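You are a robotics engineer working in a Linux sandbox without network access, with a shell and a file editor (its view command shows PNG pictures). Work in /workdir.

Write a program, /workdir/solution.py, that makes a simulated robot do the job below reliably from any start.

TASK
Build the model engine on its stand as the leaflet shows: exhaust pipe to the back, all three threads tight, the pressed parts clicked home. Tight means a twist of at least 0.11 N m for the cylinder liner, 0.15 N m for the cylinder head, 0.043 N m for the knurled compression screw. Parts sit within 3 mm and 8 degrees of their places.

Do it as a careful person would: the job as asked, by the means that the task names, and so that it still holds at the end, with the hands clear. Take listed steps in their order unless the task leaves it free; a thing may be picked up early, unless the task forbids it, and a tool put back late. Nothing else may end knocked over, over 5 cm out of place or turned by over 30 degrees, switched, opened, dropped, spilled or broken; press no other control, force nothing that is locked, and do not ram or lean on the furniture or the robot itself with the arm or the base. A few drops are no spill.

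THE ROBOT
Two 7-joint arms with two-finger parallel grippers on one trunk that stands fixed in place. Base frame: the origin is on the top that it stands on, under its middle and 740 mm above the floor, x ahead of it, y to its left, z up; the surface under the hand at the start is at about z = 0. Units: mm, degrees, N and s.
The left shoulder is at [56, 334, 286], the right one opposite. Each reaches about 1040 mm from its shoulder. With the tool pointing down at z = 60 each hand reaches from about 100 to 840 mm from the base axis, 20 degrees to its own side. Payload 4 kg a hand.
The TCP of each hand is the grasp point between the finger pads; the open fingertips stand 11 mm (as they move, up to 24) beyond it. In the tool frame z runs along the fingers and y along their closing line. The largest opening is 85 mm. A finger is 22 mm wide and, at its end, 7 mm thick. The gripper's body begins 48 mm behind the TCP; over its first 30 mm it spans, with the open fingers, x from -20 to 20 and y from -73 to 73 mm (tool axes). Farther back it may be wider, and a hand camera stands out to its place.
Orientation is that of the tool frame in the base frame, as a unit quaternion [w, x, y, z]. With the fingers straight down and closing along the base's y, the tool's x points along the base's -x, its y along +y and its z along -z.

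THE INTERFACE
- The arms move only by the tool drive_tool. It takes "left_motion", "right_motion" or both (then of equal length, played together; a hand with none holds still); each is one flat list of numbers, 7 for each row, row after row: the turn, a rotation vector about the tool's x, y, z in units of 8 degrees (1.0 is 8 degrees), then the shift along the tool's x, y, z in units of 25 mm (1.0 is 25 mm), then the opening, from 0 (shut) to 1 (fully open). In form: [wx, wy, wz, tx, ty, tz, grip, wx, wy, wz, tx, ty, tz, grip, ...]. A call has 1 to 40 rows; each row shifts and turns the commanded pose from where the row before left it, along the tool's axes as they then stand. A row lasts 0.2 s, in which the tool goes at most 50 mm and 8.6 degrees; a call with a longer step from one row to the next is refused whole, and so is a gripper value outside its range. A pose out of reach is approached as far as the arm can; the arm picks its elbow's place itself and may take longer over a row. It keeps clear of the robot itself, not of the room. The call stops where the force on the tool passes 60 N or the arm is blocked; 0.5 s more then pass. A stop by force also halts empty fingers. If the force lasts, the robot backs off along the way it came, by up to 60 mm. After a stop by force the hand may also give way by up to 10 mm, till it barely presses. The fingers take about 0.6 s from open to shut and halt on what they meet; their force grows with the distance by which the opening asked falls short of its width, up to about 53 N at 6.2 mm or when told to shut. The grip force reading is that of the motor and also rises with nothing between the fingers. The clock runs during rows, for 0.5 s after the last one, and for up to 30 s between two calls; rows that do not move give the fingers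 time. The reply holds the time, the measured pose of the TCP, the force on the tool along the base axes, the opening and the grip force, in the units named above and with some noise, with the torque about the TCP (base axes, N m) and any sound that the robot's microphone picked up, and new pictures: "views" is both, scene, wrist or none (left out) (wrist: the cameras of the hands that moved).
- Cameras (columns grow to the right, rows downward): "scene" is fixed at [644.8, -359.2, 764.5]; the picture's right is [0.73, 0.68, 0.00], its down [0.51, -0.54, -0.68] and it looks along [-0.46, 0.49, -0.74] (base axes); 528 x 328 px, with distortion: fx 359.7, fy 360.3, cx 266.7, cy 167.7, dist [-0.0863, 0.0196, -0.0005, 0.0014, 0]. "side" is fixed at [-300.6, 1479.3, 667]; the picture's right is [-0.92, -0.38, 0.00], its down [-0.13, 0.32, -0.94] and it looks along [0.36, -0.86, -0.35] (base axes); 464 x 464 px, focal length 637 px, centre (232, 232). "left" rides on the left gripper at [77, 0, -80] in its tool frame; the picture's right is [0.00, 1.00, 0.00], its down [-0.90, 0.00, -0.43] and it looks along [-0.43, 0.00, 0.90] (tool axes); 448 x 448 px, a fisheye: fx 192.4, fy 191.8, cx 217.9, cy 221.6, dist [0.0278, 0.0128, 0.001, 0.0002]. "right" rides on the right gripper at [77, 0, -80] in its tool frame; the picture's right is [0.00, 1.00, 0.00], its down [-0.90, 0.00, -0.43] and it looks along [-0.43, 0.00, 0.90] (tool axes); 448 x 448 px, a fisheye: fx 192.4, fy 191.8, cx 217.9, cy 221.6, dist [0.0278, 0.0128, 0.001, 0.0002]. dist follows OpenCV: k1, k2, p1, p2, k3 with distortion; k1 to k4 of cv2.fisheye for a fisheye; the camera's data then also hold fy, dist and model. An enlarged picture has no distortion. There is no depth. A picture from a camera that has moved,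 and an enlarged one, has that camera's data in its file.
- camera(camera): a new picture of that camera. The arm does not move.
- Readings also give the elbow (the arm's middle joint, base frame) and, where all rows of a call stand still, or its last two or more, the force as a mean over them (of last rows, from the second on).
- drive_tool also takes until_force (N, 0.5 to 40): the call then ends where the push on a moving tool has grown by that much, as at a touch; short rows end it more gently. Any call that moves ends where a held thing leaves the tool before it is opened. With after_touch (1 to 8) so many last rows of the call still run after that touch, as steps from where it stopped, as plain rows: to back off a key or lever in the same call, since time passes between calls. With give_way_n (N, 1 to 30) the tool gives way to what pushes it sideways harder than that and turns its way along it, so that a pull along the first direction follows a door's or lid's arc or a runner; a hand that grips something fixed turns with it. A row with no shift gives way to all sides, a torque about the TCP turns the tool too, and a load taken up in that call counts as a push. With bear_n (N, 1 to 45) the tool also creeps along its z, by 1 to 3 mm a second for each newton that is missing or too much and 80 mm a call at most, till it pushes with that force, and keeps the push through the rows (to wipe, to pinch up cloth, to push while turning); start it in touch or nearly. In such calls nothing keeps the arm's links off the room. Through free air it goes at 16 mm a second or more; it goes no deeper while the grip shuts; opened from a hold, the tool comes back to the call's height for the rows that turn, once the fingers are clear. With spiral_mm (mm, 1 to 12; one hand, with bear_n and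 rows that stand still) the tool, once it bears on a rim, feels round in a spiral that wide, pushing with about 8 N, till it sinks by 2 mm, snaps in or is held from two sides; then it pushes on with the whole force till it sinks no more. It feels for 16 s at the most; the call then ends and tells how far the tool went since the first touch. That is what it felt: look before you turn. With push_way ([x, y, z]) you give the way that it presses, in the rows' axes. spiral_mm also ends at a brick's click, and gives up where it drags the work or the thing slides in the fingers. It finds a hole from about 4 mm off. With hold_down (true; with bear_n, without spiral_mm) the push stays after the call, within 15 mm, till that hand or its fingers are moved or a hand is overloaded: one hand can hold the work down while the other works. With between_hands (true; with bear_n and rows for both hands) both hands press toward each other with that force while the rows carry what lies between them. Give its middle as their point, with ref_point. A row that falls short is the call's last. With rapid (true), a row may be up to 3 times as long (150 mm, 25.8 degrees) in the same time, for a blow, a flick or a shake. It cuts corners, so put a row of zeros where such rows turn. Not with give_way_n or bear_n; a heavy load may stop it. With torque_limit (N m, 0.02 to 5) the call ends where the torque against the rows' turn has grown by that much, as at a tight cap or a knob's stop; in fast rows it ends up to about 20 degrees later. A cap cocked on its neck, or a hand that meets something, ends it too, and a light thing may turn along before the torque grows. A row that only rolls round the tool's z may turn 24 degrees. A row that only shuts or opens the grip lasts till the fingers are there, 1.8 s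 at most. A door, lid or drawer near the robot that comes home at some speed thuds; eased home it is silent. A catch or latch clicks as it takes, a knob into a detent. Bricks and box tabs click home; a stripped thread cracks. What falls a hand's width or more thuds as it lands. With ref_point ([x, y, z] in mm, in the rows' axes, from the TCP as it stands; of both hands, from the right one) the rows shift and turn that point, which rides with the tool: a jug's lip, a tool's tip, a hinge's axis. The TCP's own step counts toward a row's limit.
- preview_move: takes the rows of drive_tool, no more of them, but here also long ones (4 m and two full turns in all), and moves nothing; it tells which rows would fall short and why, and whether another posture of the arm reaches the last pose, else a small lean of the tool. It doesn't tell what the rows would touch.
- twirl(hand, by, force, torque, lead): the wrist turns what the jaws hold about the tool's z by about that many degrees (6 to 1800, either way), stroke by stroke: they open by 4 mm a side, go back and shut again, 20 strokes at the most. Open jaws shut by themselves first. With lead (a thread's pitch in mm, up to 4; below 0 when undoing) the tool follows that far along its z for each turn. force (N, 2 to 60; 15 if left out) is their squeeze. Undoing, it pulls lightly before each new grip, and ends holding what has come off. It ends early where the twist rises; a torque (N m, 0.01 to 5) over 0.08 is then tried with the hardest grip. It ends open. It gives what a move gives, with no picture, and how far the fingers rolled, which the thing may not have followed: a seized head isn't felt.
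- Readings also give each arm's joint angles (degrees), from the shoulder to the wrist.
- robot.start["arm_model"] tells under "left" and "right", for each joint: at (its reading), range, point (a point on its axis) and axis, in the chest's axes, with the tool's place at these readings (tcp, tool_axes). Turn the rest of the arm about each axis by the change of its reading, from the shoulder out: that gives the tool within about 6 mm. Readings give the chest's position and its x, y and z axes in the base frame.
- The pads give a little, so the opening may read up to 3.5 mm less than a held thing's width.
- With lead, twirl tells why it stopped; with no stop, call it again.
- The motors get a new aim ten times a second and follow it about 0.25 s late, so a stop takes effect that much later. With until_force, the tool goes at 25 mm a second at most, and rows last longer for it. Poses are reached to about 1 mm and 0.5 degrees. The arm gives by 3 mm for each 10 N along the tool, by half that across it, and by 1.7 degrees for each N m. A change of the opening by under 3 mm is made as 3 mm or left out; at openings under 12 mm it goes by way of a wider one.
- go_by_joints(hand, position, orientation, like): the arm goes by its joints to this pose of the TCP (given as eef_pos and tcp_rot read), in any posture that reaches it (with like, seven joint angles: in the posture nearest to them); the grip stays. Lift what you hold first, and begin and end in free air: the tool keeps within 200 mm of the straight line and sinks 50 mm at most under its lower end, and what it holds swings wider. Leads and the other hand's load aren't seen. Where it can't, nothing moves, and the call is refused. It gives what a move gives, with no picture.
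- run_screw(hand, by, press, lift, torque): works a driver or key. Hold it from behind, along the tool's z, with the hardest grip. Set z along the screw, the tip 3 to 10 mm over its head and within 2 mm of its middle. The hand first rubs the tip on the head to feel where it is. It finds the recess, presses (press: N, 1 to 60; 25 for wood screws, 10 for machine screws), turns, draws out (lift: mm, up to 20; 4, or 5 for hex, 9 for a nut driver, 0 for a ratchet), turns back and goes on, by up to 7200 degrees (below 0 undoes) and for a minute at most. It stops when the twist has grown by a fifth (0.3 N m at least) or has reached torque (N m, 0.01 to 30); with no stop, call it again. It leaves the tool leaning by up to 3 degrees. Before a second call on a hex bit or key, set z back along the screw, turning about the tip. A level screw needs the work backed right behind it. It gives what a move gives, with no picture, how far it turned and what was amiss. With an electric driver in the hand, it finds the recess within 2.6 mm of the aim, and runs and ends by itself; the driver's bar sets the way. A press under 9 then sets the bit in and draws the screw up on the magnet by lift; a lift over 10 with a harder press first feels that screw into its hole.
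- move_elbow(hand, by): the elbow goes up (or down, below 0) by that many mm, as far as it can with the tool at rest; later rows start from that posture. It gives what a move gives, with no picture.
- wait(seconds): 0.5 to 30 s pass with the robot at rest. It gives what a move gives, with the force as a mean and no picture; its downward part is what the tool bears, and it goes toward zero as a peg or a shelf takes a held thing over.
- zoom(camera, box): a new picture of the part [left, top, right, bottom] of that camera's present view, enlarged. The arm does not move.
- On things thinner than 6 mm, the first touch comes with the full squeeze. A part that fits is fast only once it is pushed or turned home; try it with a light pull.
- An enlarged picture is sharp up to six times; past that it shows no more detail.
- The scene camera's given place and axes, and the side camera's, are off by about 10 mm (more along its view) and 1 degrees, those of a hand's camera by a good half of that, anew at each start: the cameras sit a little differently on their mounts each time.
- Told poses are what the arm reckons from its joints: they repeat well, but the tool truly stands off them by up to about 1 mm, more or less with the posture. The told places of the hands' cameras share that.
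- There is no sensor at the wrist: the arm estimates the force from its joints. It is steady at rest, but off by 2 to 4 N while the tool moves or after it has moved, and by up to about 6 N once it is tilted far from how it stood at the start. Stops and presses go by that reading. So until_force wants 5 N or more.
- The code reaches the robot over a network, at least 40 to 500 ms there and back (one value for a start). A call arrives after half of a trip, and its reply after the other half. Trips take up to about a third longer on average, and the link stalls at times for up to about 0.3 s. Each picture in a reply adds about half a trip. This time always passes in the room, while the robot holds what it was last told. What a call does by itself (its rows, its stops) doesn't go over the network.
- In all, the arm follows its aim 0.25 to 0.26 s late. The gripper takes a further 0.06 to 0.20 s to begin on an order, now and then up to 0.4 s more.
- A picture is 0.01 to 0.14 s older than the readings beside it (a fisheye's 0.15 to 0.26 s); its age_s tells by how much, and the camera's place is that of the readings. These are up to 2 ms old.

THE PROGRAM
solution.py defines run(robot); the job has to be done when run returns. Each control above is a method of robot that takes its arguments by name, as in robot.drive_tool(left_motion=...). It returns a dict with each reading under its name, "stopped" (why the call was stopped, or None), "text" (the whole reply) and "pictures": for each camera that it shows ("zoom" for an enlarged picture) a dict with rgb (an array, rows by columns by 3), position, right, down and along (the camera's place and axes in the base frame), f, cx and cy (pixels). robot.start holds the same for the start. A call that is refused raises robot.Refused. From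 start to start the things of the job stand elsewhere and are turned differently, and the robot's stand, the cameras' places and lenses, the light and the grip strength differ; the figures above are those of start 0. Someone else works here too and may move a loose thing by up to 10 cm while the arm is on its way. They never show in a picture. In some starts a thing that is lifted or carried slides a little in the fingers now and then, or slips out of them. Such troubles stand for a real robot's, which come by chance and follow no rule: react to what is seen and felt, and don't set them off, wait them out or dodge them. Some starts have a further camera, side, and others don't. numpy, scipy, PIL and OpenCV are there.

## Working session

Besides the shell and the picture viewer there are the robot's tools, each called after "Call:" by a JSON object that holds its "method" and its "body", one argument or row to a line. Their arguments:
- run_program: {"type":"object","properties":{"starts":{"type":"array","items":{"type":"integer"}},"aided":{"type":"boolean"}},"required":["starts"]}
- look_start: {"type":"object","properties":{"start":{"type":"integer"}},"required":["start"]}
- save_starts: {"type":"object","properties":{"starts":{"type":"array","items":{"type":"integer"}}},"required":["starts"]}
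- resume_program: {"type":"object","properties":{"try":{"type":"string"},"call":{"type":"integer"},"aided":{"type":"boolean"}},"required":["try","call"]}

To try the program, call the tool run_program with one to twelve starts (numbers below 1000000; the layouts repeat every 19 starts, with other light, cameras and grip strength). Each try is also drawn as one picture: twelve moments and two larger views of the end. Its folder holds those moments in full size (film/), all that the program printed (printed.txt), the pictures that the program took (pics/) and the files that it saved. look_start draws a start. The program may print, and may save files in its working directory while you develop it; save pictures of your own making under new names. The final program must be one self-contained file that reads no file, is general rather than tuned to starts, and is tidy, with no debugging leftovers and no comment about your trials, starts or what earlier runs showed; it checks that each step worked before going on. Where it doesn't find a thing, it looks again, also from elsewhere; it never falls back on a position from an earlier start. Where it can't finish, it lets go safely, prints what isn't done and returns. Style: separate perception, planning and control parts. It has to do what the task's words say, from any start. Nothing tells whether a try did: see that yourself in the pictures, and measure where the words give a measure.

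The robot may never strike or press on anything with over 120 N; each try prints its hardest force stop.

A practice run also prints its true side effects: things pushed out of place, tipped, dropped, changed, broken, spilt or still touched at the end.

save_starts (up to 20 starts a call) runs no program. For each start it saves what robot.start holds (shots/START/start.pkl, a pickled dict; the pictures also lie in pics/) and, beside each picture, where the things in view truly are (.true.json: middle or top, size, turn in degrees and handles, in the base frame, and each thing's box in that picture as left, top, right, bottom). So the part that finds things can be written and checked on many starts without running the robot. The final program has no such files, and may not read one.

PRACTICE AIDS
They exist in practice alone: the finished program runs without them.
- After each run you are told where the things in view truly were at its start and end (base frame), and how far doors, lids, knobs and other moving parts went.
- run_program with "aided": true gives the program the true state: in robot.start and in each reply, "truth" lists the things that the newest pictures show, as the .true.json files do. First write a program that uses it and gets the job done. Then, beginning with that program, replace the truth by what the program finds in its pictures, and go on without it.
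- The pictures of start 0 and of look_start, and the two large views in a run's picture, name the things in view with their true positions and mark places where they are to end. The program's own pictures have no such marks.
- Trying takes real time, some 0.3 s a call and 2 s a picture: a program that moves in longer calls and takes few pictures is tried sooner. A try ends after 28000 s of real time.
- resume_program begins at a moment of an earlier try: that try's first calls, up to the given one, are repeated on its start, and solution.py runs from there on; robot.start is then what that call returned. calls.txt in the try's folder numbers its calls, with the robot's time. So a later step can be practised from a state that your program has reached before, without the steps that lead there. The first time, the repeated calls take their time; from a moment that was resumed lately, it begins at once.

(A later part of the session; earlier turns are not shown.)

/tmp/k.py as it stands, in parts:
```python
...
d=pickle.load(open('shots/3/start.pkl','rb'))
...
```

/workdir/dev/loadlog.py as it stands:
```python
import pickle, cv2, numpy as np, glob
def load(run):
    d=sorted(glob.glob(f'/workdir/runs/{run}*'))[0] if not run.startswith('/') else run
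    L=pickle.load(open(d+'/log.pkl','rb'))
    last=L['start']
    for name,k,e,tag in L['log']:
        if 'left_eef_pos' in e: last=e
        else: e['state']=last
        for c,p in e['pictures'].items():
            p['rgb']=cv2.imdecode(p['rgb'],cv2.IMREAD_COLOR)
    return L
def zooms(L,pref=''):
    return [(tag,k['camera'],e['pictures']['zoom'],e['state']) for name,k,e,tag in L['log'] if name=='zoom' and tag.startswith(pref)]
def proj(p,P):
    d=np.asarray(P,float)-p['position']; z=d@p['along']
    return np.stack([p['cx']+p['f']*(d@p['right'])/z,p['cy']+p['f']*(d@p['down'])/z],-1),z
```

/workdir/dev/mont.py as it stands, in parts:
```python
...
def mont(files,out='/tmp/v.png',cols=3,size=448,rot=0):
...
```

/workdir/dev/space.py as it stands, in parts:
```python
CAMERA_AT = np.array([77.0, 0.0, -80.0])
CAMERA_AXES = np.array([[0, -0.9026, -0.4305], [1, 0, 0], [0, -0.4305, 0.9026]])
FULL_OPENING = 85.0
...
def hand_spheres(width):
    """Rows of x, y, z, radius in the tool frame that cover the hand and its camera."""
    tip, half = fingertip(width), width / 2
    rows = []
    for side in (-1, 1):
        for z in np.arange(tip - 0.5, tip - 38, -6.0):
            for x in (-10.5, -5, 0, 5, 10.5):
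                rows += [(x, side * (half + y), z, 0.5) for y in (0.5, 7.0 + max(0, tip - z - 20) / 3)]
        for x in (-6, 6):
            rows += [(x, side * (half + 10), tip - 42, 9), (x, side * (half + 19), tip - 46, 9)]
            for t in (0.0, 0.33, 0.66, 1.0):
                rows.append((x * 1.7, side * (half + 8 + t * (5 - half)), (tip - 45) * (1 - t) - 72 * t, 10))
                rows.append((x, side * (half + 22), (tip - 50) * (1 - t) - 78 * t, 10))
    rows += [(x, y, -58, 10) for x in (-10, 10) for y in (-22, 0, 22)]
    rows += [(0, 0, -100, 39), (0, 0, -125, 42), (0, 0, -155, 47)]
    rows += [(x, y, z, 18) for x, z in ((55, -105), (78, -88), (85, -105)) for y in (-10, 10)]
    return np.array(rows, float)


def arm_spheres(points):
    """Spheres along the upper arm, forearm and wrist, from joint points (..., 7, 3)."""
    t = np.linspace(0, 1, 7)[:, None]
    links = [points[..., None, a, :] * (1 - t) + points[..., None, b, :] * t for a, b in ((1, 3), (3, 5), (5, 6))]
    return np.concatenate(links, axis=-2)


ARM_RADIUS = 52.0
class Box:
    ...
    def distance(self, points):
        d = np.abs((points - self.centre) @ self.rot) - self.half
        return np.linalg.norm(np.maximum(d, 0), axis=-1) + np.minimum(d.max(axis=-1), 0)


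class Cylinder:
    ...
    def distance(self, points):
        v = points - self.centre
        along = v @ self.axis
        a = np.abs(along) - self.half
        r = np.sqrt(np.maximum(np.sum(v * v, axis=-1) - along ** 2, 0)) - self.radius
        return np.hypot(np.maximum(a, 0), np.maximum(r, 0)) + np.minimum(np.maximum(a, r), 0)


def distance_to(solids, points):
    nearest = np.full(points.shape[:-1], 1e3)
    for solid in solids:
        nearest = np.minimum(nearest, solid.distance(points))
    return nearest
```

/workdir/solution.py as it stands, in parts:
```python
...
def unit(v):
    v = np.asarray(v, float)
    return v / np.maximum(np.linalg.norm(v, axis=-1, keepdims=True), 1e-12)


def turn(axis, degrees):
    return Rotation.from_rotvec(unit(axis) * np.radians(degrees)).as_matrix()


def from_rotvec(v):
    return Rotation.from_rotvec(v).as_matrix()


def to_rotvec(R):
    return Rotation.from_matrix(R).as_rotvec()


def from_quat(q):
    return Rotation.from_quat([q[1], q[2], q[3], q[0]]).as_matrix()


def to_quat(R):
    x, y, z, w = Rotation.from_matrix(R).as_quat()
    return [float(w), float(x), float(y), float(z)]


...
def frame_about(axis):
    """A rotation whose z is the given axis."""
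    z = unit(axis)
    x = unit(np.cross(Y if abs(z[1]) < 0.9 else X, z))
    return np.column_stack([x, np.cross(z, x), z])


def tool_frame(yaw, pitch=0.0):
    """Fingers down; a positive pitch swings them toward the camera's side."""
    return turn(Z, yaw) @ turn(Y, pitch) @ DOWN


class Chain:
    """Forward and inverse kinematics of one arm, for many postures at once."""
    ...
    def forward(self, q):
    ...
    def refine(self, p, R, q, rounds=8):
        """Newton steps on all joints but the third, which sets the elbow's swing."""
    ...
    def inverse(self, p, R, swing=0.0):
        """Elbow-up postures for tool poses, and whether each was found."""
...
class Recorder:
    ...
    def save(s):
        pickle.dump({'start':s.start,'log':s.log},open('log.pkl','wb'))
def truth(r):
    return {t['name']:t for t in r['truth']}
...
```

View /tmp/v.png

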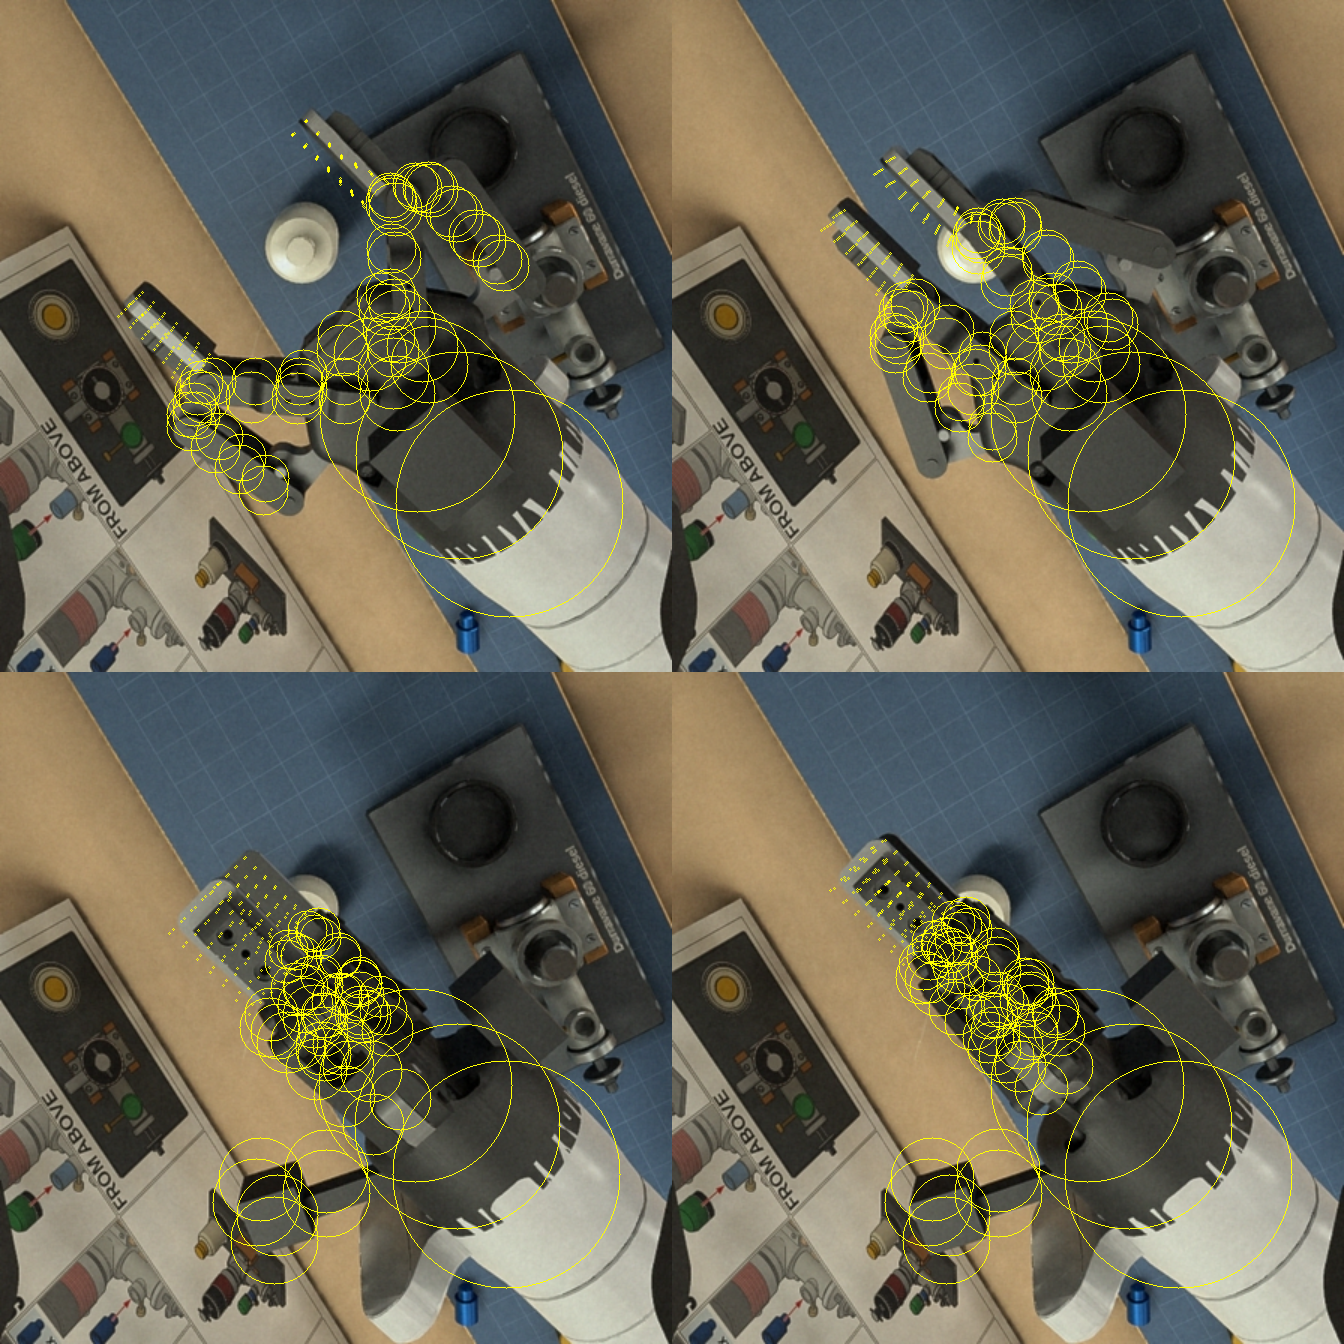

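```bash
cd /workdir/dev; python3 - <<'EOF'
s=open('space.py').read()
a=s.index("        for x in (-6, 6):"); b=s.index("    return np.array(rows, float)")
s=s[:a]+'''        elbow = 62 + width * 0.02
        for x in (-6, 6):
            rows += [(x, side * (half + 9), tip - 43, 9), (x, side * (half + 21), tip - 43, 9)]
            for t in (0.0, 0.33, 0.66, 1.0):
                rows.append((x * 1.7, side * (half + 8 + t * (5 - half)), (tip - 47) * (1 - t) - 72 * t, 10))
                rows.append((x, side * ((half + 22) * (1 - t) + (elbow - 7) * t), (tip - 45) * (1 - t) - 84 * t, 10))
    rows += [(x, y, -58, 10) for x in (-10, 10) for y in (-22, 0, 22)]
    rows += [(0, 0, -100, 39), (0, 0, -125, 46), (0, 0, -155, 47)]
    rows += [(x, y, z, 15) for x, z in ((55, -104), (78, -92), (85, -103)) for y in (-6, 6)]
    rows += [(58, y, z, 20) for y in (-28, 0, 28) for z in (-138, -158)]
    rows += [(x, y, z, 10) for x in (-40, -56) for y in (-14, 14) for z in (-84, -104)]
'''+s[b:]
open('space.py','w').write(s)
EOF
cat > plan.py <<'EOF'


class NoWay(Exception):
    """A step that could not be done."""


class Planner:
    """Finds postures and ways for one arm that keep clear of the scene and the other arm."""

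    def __init__(self, chain, scene):
        self.chain, self.scene = chain, scene
        self.other = None

    def postures(self, p, R):
        """For each tool pose the best posture, and its cost (inf where there is none)."""
        best, best_cost = np.zeros((len(p), 7)), np.full(len(p), np.inf)
        for swing in (0.0, 30.0, -30.0):
            todo = np.flatnonzero(best_cost > 0.6)
            if not len(todo):
                break
            q, found = self.chain.inverse(p[todo], R[todo], swing)
            room = np.minimum(q - self.chain.low, self.chain.high - q)
            cost = abs(swing) / 100 + np.sum(np.maximum(0, 1 - room / 20) ** 2, axis=1)
            cost += np.maximum(0, 1 - np.abs(q[:, 5]) / 30) ** 2 + np.maximum(0, 1 - q[:, 3] / 35) ** 2
            cost[~found | (room.min(axis=1) < 4)] = np.inf
            better = cost < best_cost[todo]
            best[todo[better]], best_cost[todo[better]] = q[better], cost[better]
        return best, best_cost

    def solids(self, without=()):
        return self.scene.solids(without) + (self.other.solids() if self.other else [])

    def hand_room(self, p, R, spheres, without=()):
        """The least distance of the hand's spheres from the scene, for each tool pose."""
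        points = np.einsum("nij,mj->nmi", R, spheres[:, :3]) + p[:, None]
        return (distance_to(self.solids(without), points) - spheres[:, 3]).min(axis=1)

    def arm_room(self, q, spheres):
        """The least distance of the links from the scene, and of the hand from its own column."""
        tcp, rot, joints, _ = self.chain.forward(q)
        links = arm_spheres(joints)[:, 2:]
        room = distance_to(self.solids(self.scene.columns_near(self.chain.base)), links).min(axis=1) - ARM_RADIUS
        column = Cylinder(self.chain.base * [1, 1, 0], self.chain.points[1] + 50 * Z, 60)
        return np.minimum(room, column.distance(links[:, 9:]).min(axis=1) - ARM_RADIUS)

    def room(self, q, spheres, without=()):
        tcp, rot, _, _ = self.chain.forward(q)
        return np.minimum(self.hand_room(tcp, rot, spheres, without), self.arm_room(q, spheres))

    def is_free(self, a, b, spheres, without):
        """Whether the straight way between two postures keeps its distance."""
        q = a + np.linspace(0, 1, 3 + int(np.abs(b - a).max() / 3))[:, None] * (b - a)
        room = self.room(q, spheres, without)
        tcp = self.chain.forward(q)[0]
        moved = np.radians(np.abs(b - a).max()) * 120 * np.linspace(0, 1, len(q))
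        from_start = np.maximum(np.linalg.norm(tcp - tcp[0], axis=1), moved)
        from_end = np.maximum(np.linalg.norm(tcp - tcp[-1], axis=1), moved[::-1])
        need = np.minimum(25, np.minimum(room[0] - 3 + from_start / 10, room[-1] - 3 + from_end / 10))
        return bool((room >= need).all())

    def raised(self, q, height):
        tcp, rot, _, _ = self.chain.forward(q[None])
        tcp[0, 2] = max(tcp[0, 2], height)
        higher, found = self.chain.refine(tcp, rot, q[None], 12)
        inside = (higher > self.chain.low + 2).all() and (higher < self.chain.high - 2).all()
        return higher[0] if found[0] and inside else None

    def route(self, a, b, spheres, without=()):
        """Postures to pass through on the way from a to b."""
        options = [[b]]
        for height in (200, 280, 360):
            up, down = self.raised(a, height), self.raised(b, height)
            options += [[up, b], [down, b], [up, down, b]]
            for via in (a, (a + b) / 2, b):
                options.append([up, np.array([via[0], 10, 0, 85, 0, 80, via[6]]), down, b])
        for stops in options:
            if all(q is not None for q in stops):
                legs = [(u, v) for u, v in zip([a] + stops, stops) if np.abs(u - v).max() > 0.01]
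                if all(self.is_free(u, v, spheres, without) for u, v in legs):
                    return [q for u, v in legs for q in self.subdivide(u, v)]
        raise NoWay("no free way for the arm")

    def subdivide(self, a, b):
        """Splits a leg until each piece keeps the tool near its straight line."""
        t = np.linspace(0, 1, 9)[:, None]
        tcp = self.chain.forward(a + t * (b - a))[0]
        stray = np.linalg.norm(tcp - (tcp[0] + t * (tcp[-1] - tcp[0])), axis=1).max()
        if stray < 70 and tcp[:, 2].min() > min(tcp[0, 2], tcp[-1, 2]) - 25:
            return [b]
        return self.subdivide(a, (a + b) / 2) + self.subdivide((a + b) / 2, b)
EOF
cat > hand.py <<'EOF'


class Hand:
    """Moves one arm and keeps its latest readings."""

    def __init__(self, robot, name, scene):
        self.robot, self.name = robot, name
        self.chain = Chain(robot.start, name)
        self.planner = Planner(self.chain, scene)
        self.lens = robot.start["pictures"][name]
        self.mount = np.zeros(6)
        self.calibrated = False
        self.load = np.zeros((0, 4))
        self.sounds = []
        self.read(robot.start)
        self.opening = min(self.width, FULL_OPENING)

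    def read(self, reply):
        self.p = np.array(reply[self.name + "_eef_pos"], float)
        self.R = from_quat(reply[self.name + "_tcp_rot"])
        self.q = np.array(reply[self.name + "_joint angles"], float)
        self.force = np.array(reply[self.name + "_force"], float)
        self.torque = np.array(reply[self.name + "_wrist_torque"], float)
        self.width = float(reply[self.name + "_width"])
        self.text, self.stopped = reply["text"], reply["stopped"]
        return reply

    def spheres(self):
        return np.vstack([hand_spheres(self.width), self.load])

    def solids(self):
        joints = self.chain.forward(self.q[None])[2][0]
        links = [Cylinder(joints[a] - 40 * unit(joints[b] - joints[a]), joints[b] + 40 * unit(joints[b] - joints[a]),
                          ARM_RADIUS) for a, b in ((1, 3), (3, 5), (5, 6))]
        return links + [Box(self.p + self.R @ [15, 0, -70], [180, 150, 200], self.R)]

    def rows(self, p, R, step, swing=8.0):
        spin = to_rotvec(self.R.T @ R)
        count = int(max(1, np.ceil(np.linalg.norm(p - self.p) / step), np.ceil(np.degrees(np.linalg.norm(spin)) / swing)))
        rows = []
        for i in range(count):
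            shift = (self.R @ from_rotvec(spin * i / count)).T @ (p - self.p) / count
            rows.append(self.row(shift, np.degrees(spin) / count))
        return rows

    def row(self, shift=(0, 0, 0), spin=(0, 0, 0)):
        return [*(np.array(spin) / 8), *(np.array(shift) / 25), self.opening / FULL_OPENING]

    def drive(self, rows, **options):
        for first in range(0, len(rows), 40):
            motion = [float(v) for row in rows[first:first + 40] for v in row]
            self.read(self.robot.drive_tool(**{self.name + "_motion": motion}, **options))
            if self.stopped:
                break

    def line(self, p, R=None, step=25.0, **options):
        self.drive(self.rows(np.asarray(p, float), self.R if R is None else R, step), **options)

    def settle(self, p, R=None, within=0.4):
        """Goes to a pose and corrects what the arm falls short of it."""
        R = self.R if R is None else R
        for _ in range(5):
            if np.linalg.norm(self.p - p) < within and np.degrees(np.linalg.norm(to_rotvec(self.R.T @ R))) < 0.4:
                break
            self.line(p, R, step=15.0)

    def set_opening(self, width):
        self.opening = float(np.clip(width, 0, FULL_OPENING))
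        self.drive([self.row()])

    def travel(self, goal, without=()):
        """Goes to a posture by a free way."""
        for q in self.planner.route(self.q, goal, self.spheres(), without):
            p, R, _, _ = self.chain.forward(q[None])
            try:
                self.read(self.robot.go_by_joints(hand=self.name, position=p[0].tolist(), orientation=to_quat(R[0]),
                                                  like=q.tolist()))
            except self.robot.Refused:
                self.trace(q)
            if self.stopped:
                raise NoWay(self.stopped)

    def trace(self, goal):
        """Leads the tool along the way that the joints would take it."""
        count = 1 + int(np.abs(goal - self.q).sum() / 3)
        p, R, _, _ = self.chain.forward(self.q + np.linspace(0, 1, count + 1)[:, None] * (goal - self.q))
        self.drive([self.row(R[i].T @ (p[i + 1] - p[i]), np.degrees(to_rotvec(R[i].T @ R[i + 1])))
                    for i in range(count)])

    def park(self):
        if np.abs(self.q - PARKED)[:6].max() > 12:
            self.travel(np.append(PARKED[:6], self.q[6]))

    def camera(self, p=None, R=None):
        """The place and axes of the hand's camera."""
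        p, R = (self.p, self.R) if p is None else (p, R)
        axes = R @ CAMERA_AXES
        return p + R @ CAMERA_AT + axes @ self.mount[:3], axes @ from_rotvec(self.mount[3:])

    def zoom(self, target, radius):
        """An enlarged picture of the ball of this radius about a point."""
        place, axes = self.camera()
        frame = frame_about(target - place)
        ring = np.radians(np.arange(0, 360, 30))
        rays = (target - place + radius * (np.outer(np.cos(ring), frame[:, 0]) + np.outer(np.sin(ring), frame[:, 1]))) @ axes
        pixels = fisheye_pixels(self.lens, rays)
        middle = (pixels.min(axis=0) + pixels.max(axis=0)) / 2
        half = max(12.0, np.ptp(pixels, axis=0).max() / 2)
        size = np.array(self.lens["rgb"].shape[1::-1])
        box = np.concatenate([np.clip(middle - half, 0, size - 16), np.clip(middle + half, 16, size)])
        picture = self.robot.zoom(camera=self.name, box=[int(round(v)) for v in box])["pictures"]["zoom"]
        return View(picture, self)


PARKED = np.array([0.0, -15.0, 0.0, 80.0, 0.0, 100.0, 0.0])


def fisheye_pixels(lens, rays):
    across = np.maximum(np.hypot(rays[:, 0], rays[:, 1]), 1e-9)
    theta = np.arctan2(across, rays[:, 2])
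    bent = theta * (1 + sum(k * theta ** (2 * i + 2) for i, k in enumerate(lens["dist"][:4])))
    return rays[:, :2] * (bent / across)[:, None] * [lens["f"], lens.get("fy", lens["f"])] + [lens["cx"], lens["cy"]]
EOF
cat > plan2.py <<'EOF'


def choose_view(hand, target, distance, toward, without=(), spread=14.0):
    """A posture that puts the hand's camera near the given direction from a target, looking at it."""
    planner, side = hand.planner, frame_about(toward)
    leans = [np.zeros(3)] + [side @ [np.cos(a), np.sin(a), 0] * np.radians(spread) for a in np.radians([0, 90, 180, 270])]
    poses, costs = [], []
    for lean in leans:
        for reach in (distance, distance * 1.3):
            place = target + unit(unit(toward) + lean) * reach
            for yaw in range(0, 360, 30):
                for pitch in (-20, 0, 20):
                    R = tool_frame(yaw, pitch)
                    ray = unit((target - place) @ R @ CAMERA_AXES)
                    if ray[2] > 0.82 and ray[1] < 0.02:
                        poses.append((place - R @ CAMERA_AT, R))
                        costs.append(np.linalg.norm(lean) * 3 + reach / distance * 2 + 2 * (1 - ray[2]))
    p, R = np.array([pose[0] for pose in poses]), np.array([pose[1] for pose in poses])
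    q, cost = planner.postures(p, R)
    cost += np.array(costs) + np.abs(q - hand.q).max(axis=1) / 200
    order = [i for i in np.argsort(cost) if np.isfinite(cost[i])]
    for first in range(0, len(order), 12):
        batch = order[first:first + 12]
        free = planner.room(q[batch], hand.spheres(), without) > 20
        if free.any():
            return q[batch[int(np.argmax(free))]]
    return None
EOF
cat > /tmp/t.py <<'EOF'
class View:
    def __init__(s,p,h): s.p=p
class TScene:
    def __init__(s,T):
        b=np.array(T['engine board']['centre']); c=np.array(T['engine crankcase']['centre']); l=T['model engine leaflet']
        Rl=turn(Z,l['yaw']+90); foot=np.array(l['centre'])*[1,1,0]-Rl@[97,0,0]; Rt=Rl@turn(Y,26)
        s.d={'table':Box([300,0,-50],[2000,2000,100]),'board':Box([b[0],b[1],7.5],[240,660,15]),'stand':Box(c,[100,210,88]),
          'leaflet':Box(foot+Rt@[60,0,150],[120,430,310],Rt),'mast':Cylinder([0,0,0],[0,0,150],60),'pole':Cylinder([-10,0,0],[-10,0,1200],30),
          'L':Cylinder([60,330,0],[60,330,330],55),'R':Cylinder([60,-330,0],[60,-330,330],55),'shirt':Box([b[0]+129,b[1]-480,65],[230,220,130]),
          'tank':Box(T['fuel tank']['centre'],[44,44,60]),
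          'wallR':Box([300,b[1]-750,500],[2000,200,1000]),'wallL':Box([300,b[1]+720,500],[2000,200,1000])}
    def solids(s,without=()): return [v for k,v in s.d.items() if k not in without]
    def columns_near(s,base): return ('L' if base[1]>0 else 'R',)
def run(robot):
    robot=Recorder(robot)
    try: main(robot)
    finally: robot.save()
def main(robot):
    T=truth(robot.start); sc=TScene(T)
    L=Hand(robot,'left',sc);Rr=Hand(robot,'right',sc); L.planner.other=Rr; Rr.planner.other=L
    L.park(); Rr.park()
    c=np.array(T['engine crankcase']['centre'])+[0,5,10]
    def look(H,tag,target,dist,toward,rads):
        q=choose_view(H,np.array(target,float),dist,toward)
        if q is None: print('no view',tag); return
        try: H.travel(q)
        except NoWay as e: print(tag,e); return
        if np.abs(H.q-q).max()>12: print(tag,'dq',H.q-q)
        robot.tag=tag
        for r in rads: H.zoom(np.array(target,float),r)
    def dirn(az,tilt): return turn(Z,az)@turn(Y,tilt)@Z
    for H,sg in ((L,1),(Rr,-1)):
        for y in (-sg*30,sg*200):
            q,cost=H.planner.postures(np.array([[400,y,380.]]),tool_frame(sg*40,10)[None]); H.travel(q[0]); robot.tag='over'
            robot.camera(camera=H.name)
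            for x in (170,390):
                H.zoom(np.array([x,y*1.3,10.]),150)
        for yaw,pitch in ((sg*20,25),(sg*90,10),(180,10),(-sg*70,5),(sg*30,-20)):
            R=tool_frame(yaw,pitch); p=c-R@(CAMERA_AT+CAMERA_AXES[:,2]*230)
            q,cost=H.planner.postures(p[None],R[None])
            if np.isfinite(cost[0]) and H.planner.room(q,H.spheres())[0]>15:
                H.travel(q[0]); robot.tag='stand'; H.zoom(c,115)
            else: print('skip',H.name,yaw,pitch)
        for n,t in T.items():
            if n.startswith(('engine','model','club','carbon')): continue
            p=np.array(t['centre']); d=[np.linalg.norm(p[:2]-[60,330]),np.linalg.norm(p[:2]-[60,-330])]
            use=0 if (d[0]<d[1] and d[0]>300) or d[1]<300 else 1
            if (L,Rr)[use] is not H: continue
            for az in (90,210,330):
                look(H,n,p,200,dirn(az,27),[max(t['size'][:3])*0.5+18])
        H.park()
EOF
cd ..; cat dev/{a_geom,kin,space,plan,plan2,hand,rec}.py /tmp/t.py > solution.py
```

```text
(no output)
```

Call:
{"method": "run_program", "body": {
  "starts": [0,16],
  "aided": true
}}

```text
start 0: the program ran to its end; ended at 238 s after 103 calls; force stops 0; side effects: none; picture: runs/008_start0/film.png
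truly, at the start (base frame, mm): exhaust ring middle [215.0, 337.0, 21.0], turned -55.0 degrees; finned jacket middle [341.0, 118.0, 26.0], turned 62.0 degrees; fuel tank middle [335.0, -57.0, 45.0], turned 92.0 degrees; cylinder liner middle [125.0, 27.0, 23.0], turned 166.0 degrees; contra piston middle [320.0, 330.0, 23.0], turned -90.0 degrees; cylinder head middle [123.0, -198.0, 12.0], turned -132.0 degrees; knurled compression screw middle [325.0, -220.0, 29.0], turned -90.0 degrees; intake venturi middle [362.0, 48.0, 23.0], turned -70.0 degrees; air filter middle [416.0, -82.0, 14.0], turned -53.0 degrees; tank cap middle [271.0, -238.0, 22.0], turned 167.0 degrees; model engine leaflet middle [540.0, 59.0, 133.0], turned -97.0 degrees; engine crankcase middle [225.0, 60.0, 59.0], turned -90.0 degrees; engine board middle [265.0, 60.0, 15.0], turned -90.0 degrees
truly, at the end (base frame, mm): exhaust ring middle [215.0, 337.0, 21.0], turned -55.0 degrees; finned jacket middle [341.0, 118.0, 26.0], turned 62.0 degrees; fuel tank middle [335.0, -57.0, 45.0], turned 92.0 degrees; cylinder liner middle [125.0, 27.0, 23.0], turned 166.0 degrees; contra piston middle [320.0, 330.0, 23.0], turned -90.0 degrees; cylinder head middle [123.0, -198.0, 12.0], turned -132.0 degrees; knurled compression screw middle [325.0, -220.0, 29.0], turned -90.0 degrees; intake venturi middle [362.0, 48.0, 23.0], turned -70.0 degrees; air filter middle [416.0, -82.0, 14.0], turned -53.0 degrees; tank cap middle [271.0, -238.0, 22.0], turned 167.0 degrees
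skip left 30 -20
cylinder head no free way for the arm
tank cap no free way for the arm
skip right -30 -20
no view exhaust ring
contra piston no free way for the arm
air filter no free way for the arm

start 16: the program ran to its end; ended at 237 s after 110 calls; force stops 0; side effects: none; picture: runs/008_start16/film.png
truly, at the start (base frame, mm): exhaust ring middle [265.0, 287.0, 21.0], turned -55.0 degrees; finned jacket middle [397.0, -30.0, 26.0], turned 3.0 degrees; fuel tank middle [415.0, -151.0, 45.0], turned 0.0 degrees; cylinder liner middle [214.0, 162.0, 31.0], turned -140.0 degrees; contra piston middle [370.0, 280.0, 23.0], turned -90.0 degrees; cylinder head middle [255.0, -348.0, 20.0], turned -172.0 degrees; knurled compression screw middle [375.0, -270.0, 29.0], turned -90.0 degrees; intake venturi middle [355.0, 125.0, 23.0], turned 127.0 degrees; air filter middle [384.0, -95.0, 27.0], turned 80.0 degrees; tank cap middle [309.0, -302.0, 22.0], turned 0.0 degrees; model engine leaflet middle [569.0, 4.0, 133.0], turned -90.0 degrees; engine crankcase middle [275.0, 10.0, 59.0], turned -90.0 degrees; engine board middle [315.0, 10.0, 15.0], turned -90.0 degrees; club t-shirt middle [444.0, -465.0, 35.0], its own corners (two of the hem, then the upper outer ends) [[363.0, -461.0, 2.0], [439.0, -442.0, 1.0], [460.0, -563.0, 1.0], [383.0, -392.0, 3.0]], the middle of its top edge [535.0, -518.0, 2.0], 17% lying open
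truly, at the end (base frame, mm): exhaust ring middle [265.0, 287.0, 21.0], turned -55.0 degrees; finned jacket middle [397.0, -30.0, 26.0], turned 3.0 degrees; fuel tank middle [415.0, -151.0, 45.0], turned 0.0 degrees; cylinder liner middle [214.0, 162.0, 31.0], turned -140.0 degrees; contra piston middle [370.0, 280.0, 23.0], turned -90.0 degrees; cylinder head middle [255.0, -348.0, 20.0], turned -172.0 degrees; knurled compression screw middle [375.0, -270.0, 29.0], turned -90.0 degrees; intake venturi middle [355.0, 125.0, 23.0], turned 127.0 degrees; air filter middle [384.0, -95.0, 27.0], turned 80.0 degrees; tank cap middle [309.0, -302.0, 22.0], turned 0.0 degrees
no view cylinder head
exhaust ring no free way for the arm
```

```bash
cd /workdir; cat dev/{a_geom,kin,space,plan,plan2,hand,rec}.py /tmp/t.py > /tmp/k.py; cat >> /tmp/k.py <<'EOF'
import sys; sys.path.insert(0,'dev')
from loadlog import load
Lg=load('008_start0')
class Fake:
    start=Lg['start']
    class Refused(Exception): pass
    def __init__(s): s.st=dict(s.start)
    def go_by_joints(s,hand,position,orientation,like):
        s.st[hand+'_eef_pos']=position; s.st[hand+'_tcp_rot']=orientation; s.st[hand+'_joint angles']=like; return dict(s.st)
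    def zoom(s,**k): return {'pictures':{'zoom':{'rgb':np.zeros((2,2,3),np.uint8)}}}
    camera=zoom
old=Planner.route
def route(s,a,b,sp,wo=()):
    try: return old(s,a,b,sp,wo)
    except NoWay:
        print(a,b); q=a+np.linspace(0,1,21)[:,None]*(b-a); p,R,_,_=s.chain.forward(q); print(s.hand_room(p,R,sp).round(),s.arm_room(q,sp).round(),p[[0,10,-1]],sep='\n'); raise
Planner.route=route
t=time.time(); main(Recorder(Fake())); print(time.time()-t)
EOF
python3 /tmp/k.py
```

```text
skip left 30 -20
[  81.13   30.      0.    103.96  -23.58   32.43 -122.66] [84.1  36.14  0.   93.66 -0.   50.2  65.88]
[45. 48. 44. 38. 31. 28. 28. 29. 32. 39. 48. 46. 41. 31. 24. 21. 22. 25. 33. 41. 45.]
[41. 40. 39. 39. 38. 38. 37. 37. 36. 35. 34. 33. 32. 31. 30. 29. 28. 27. 27. 26. 25.]
[[  73.14 -193.56  141.36]
 [  81.94 -174.78  124.6 ]
 [ 108.95 -157.37  114.97]]
cylinder head no free way for the arm
[75.99 42.65  0.   79.14 -0.   58.2  13.99] [ 52.76  52.03   0.    67.6  -22.77  54.57  79.59]
[47. 53. 59. 66. 71. 67. 63. 59. 56. 53. 50. 46. 43. 41. 38. 36. 34. 32. 31. 29. 29.]
[38. 32. 28. 24. 22. 20. 20. 21. 21. 20. 22. 24. 29. 35. 43. 51. 60. 69. 79. 88. 78.]
[[ 192.37 -206.4   120.2 ]
 [ 271.49 -232.    105.79]
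 [ 372.13 -244.43   98.69]]
tank cap no free way for the arm
skip right -30 -20
no view exhaust ring
[ 33.17  18.35   0.   119.38  -0.01  42.27  -3.14] [ 81.11  71.99   0.    19.6   19.81  85.46 -82.15]
[ 59.  59.  60.  59.  53.  49.  48.  48.  50.  55.  61.  69.  79.  91. 104. 102.  99.  96.  93.  82.  60.]
[136. 126. 117. 111. 106. 103. 103. 104.  93.  68.  45.  26.  12.   5.   1.  -8. -12. -10.   6.  27.  27.]
[[ 346.95 -140.9   143.2 ]
 [ 421.12  143.32  145.63]
 [ 275.01  375.9   116.15]]
contra piston no free way for the arm
[ 29.59  28.27   0.   110.05  -0.    41.67 150.43] [ 12.97  23.86   0.   127.28 -45.11  20.7   88.48]
[29. 30. 31. 31. 31. 31. 27. 24. 20. 16. 13.  9.  6.  3. -0. -2. -3. -4.  5. 15. 25.]
[64. 64. 65. 65. 65. 65. 65. 65. 66. 66. 66. 66. 66. 67. 67. 68. 69. 71. 72. 75. 77.]
[[ 414.37 -127.4   112.2 ]
 [ 408.53 -127.12  105.71]
 [ 426.46 -165.07  104.76]]
air filter no free way for the arm
4.766056060791016
```

```bash
cd /workdir/dev; python3 - <<'EOF'
from loadlog import *; from mont import mont
import pickle
L=load('008_start0'); z=zooms(L,'over')
ims=[a[2]['rgb'] for a in z]
for s in (10,4,8,7):
    p=pickle.load(open(f'../shots/{s}/start.pkl','rb'))['pictures']['scene']; im=p['rgb'].copy()
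    K=np.array([[p['f'],0,p['cx']],[0,p['fy'],p['cy']],[0,0,1]]); C=np.array([p['right'],p['down'],p['along']])
    a=np.linspace(0,6.3,40)
    for zz,r in ((0,45),(60,45),(130,45),(200,20),(300,20),(400,20)):
        P=np.c_[r*np.cos(a),r*np.sin(a),zz+0*a]; uv=cv2.projectPoints((P-p['position'])@C.T,np.zeros(3),np.zeros(3),K,p['dist'])[0][:,0]
        cv2.polylines(im,[uv.astype(np.int32)],0,(255,255,0))
    u,v=cv2.projectPoints((np.array([[0,0,120.]])-p['position'])@C.T,np.zeros(3),np.zeros(3),K,p['dist'])[0][0,0].astype(int)
    ims.append(np.ascontiguousarray(np.pad(im,((100,100),(100,100),(0,0)))[v+10:v+190,u+10:u+190]))
mont(ims,cols=4,size=380)
EOF
```

```text
(no output)
```

View /tmp/v.png

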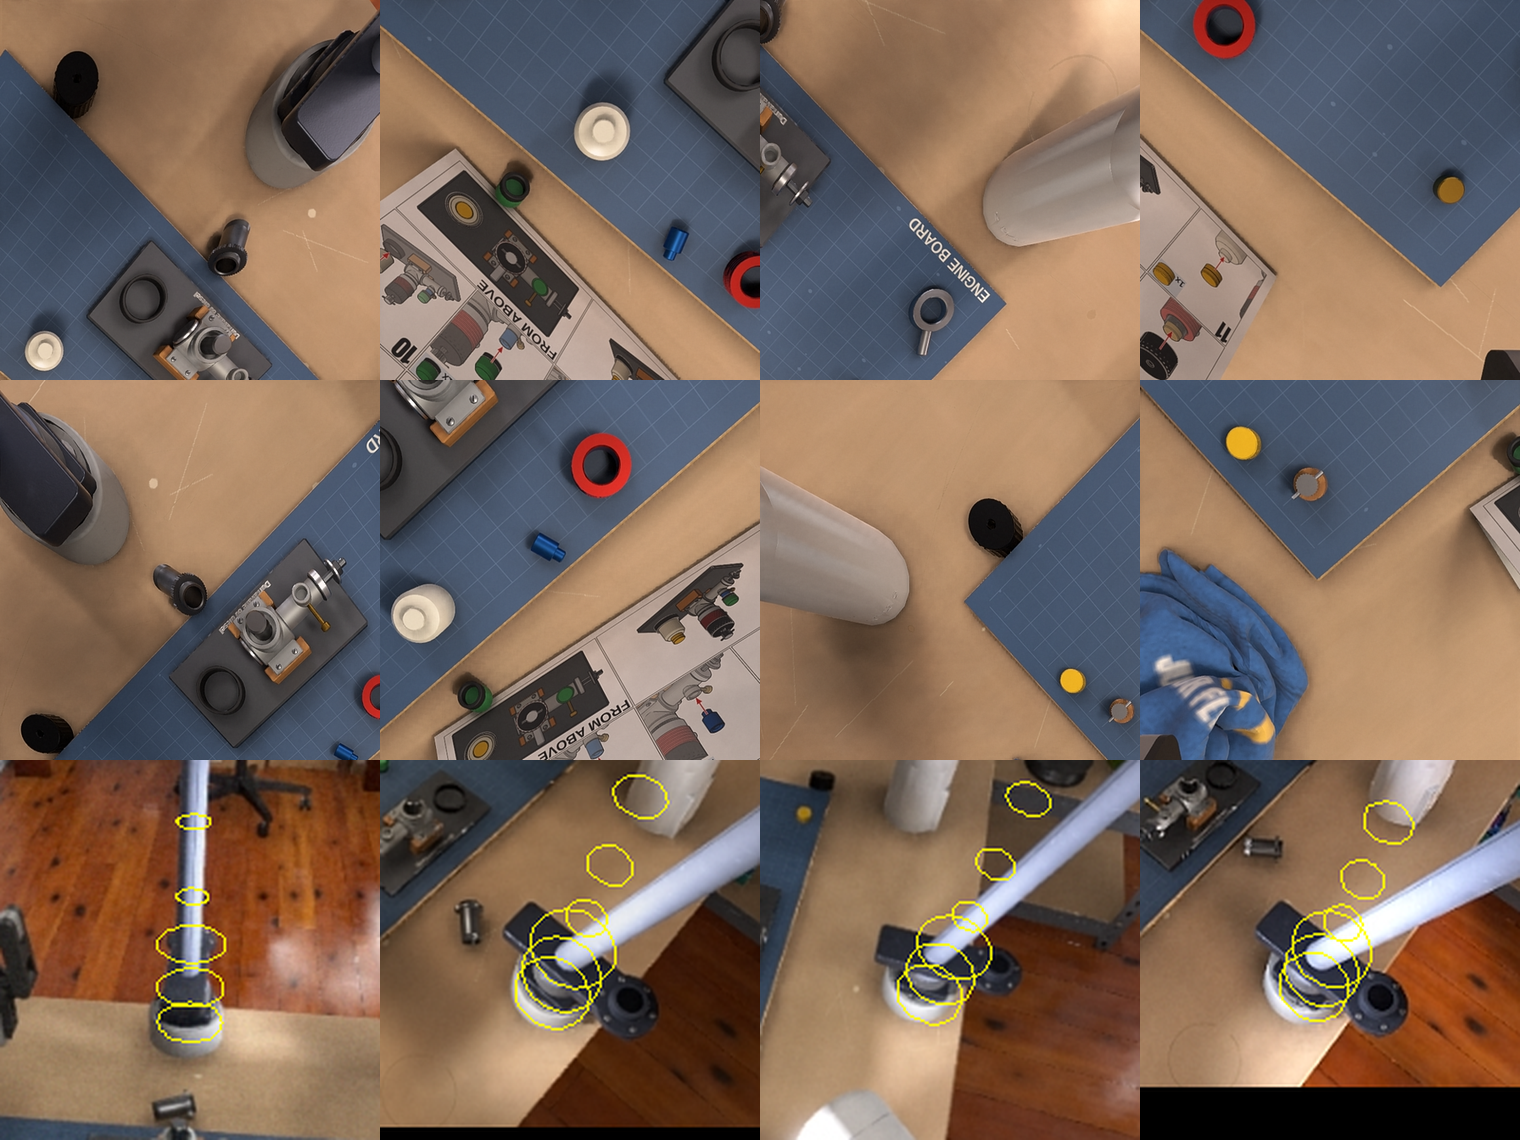

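```bash
cd /workdir; python3 - <<'EOF'
s=open('dev/hand.py').read()
s=s.replace("[0.0, -15.0, 0.0, 80.0, 0.0, 100.0, 0.0]","[0.0, -28.0, 0.0, 62.0, 0.0, 95.0, 0.0]")
open('dev/hand.py','w').write(s)
s=open('dev/plan.py').read()
s=s.replace("def is_free(self, a, b, spheres, without):","def is_free(self, a, b, spheres, without, margin):").replace("np.minimum(25, np","np.minimum(margin, np")
a=s.index("        for stops in options:"); b=s.index('        raise NoWay("no free way')
s=s[:a]+'''        for margin in (25, 12):
            for stops in options:
                if all(q is not None for q in stops):
                    legs = [(u, v) for u, v in zip([a] + stops, stops) if np.abs(u - v).max() > 0.01]
                    if all(self.is_free(u, v, spheres, without, margin) for u, v in legs):
                        return [q for u, v in legs for q in self.subdivide(u, v)]
'''+s[b:]
open('dev/plan.py','w').write(s)
s=open('/tmp/t.py').read()
s=s.replace("'mast':Cylinder([0,0,0],[0,0,150],60),'pole':Cylinder([-10,0,0],[-10,0,1200],30)","'mast':Cylinder([0,0,0],[0,0,65],55),'br':Box([-15,0,62],[180,60,125]),'pole':Cylinder([0,0,100],[-200,0,1000],22)")
open('/tmp/t.py','w').write(s); open('dev/t_collect.py','w').write(s)
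EOF
cat dev/{a_geom,kin,space,plan,plan2,hand,rec}.py /tmp/t.py > solution.py
```

```text
(no output)
```

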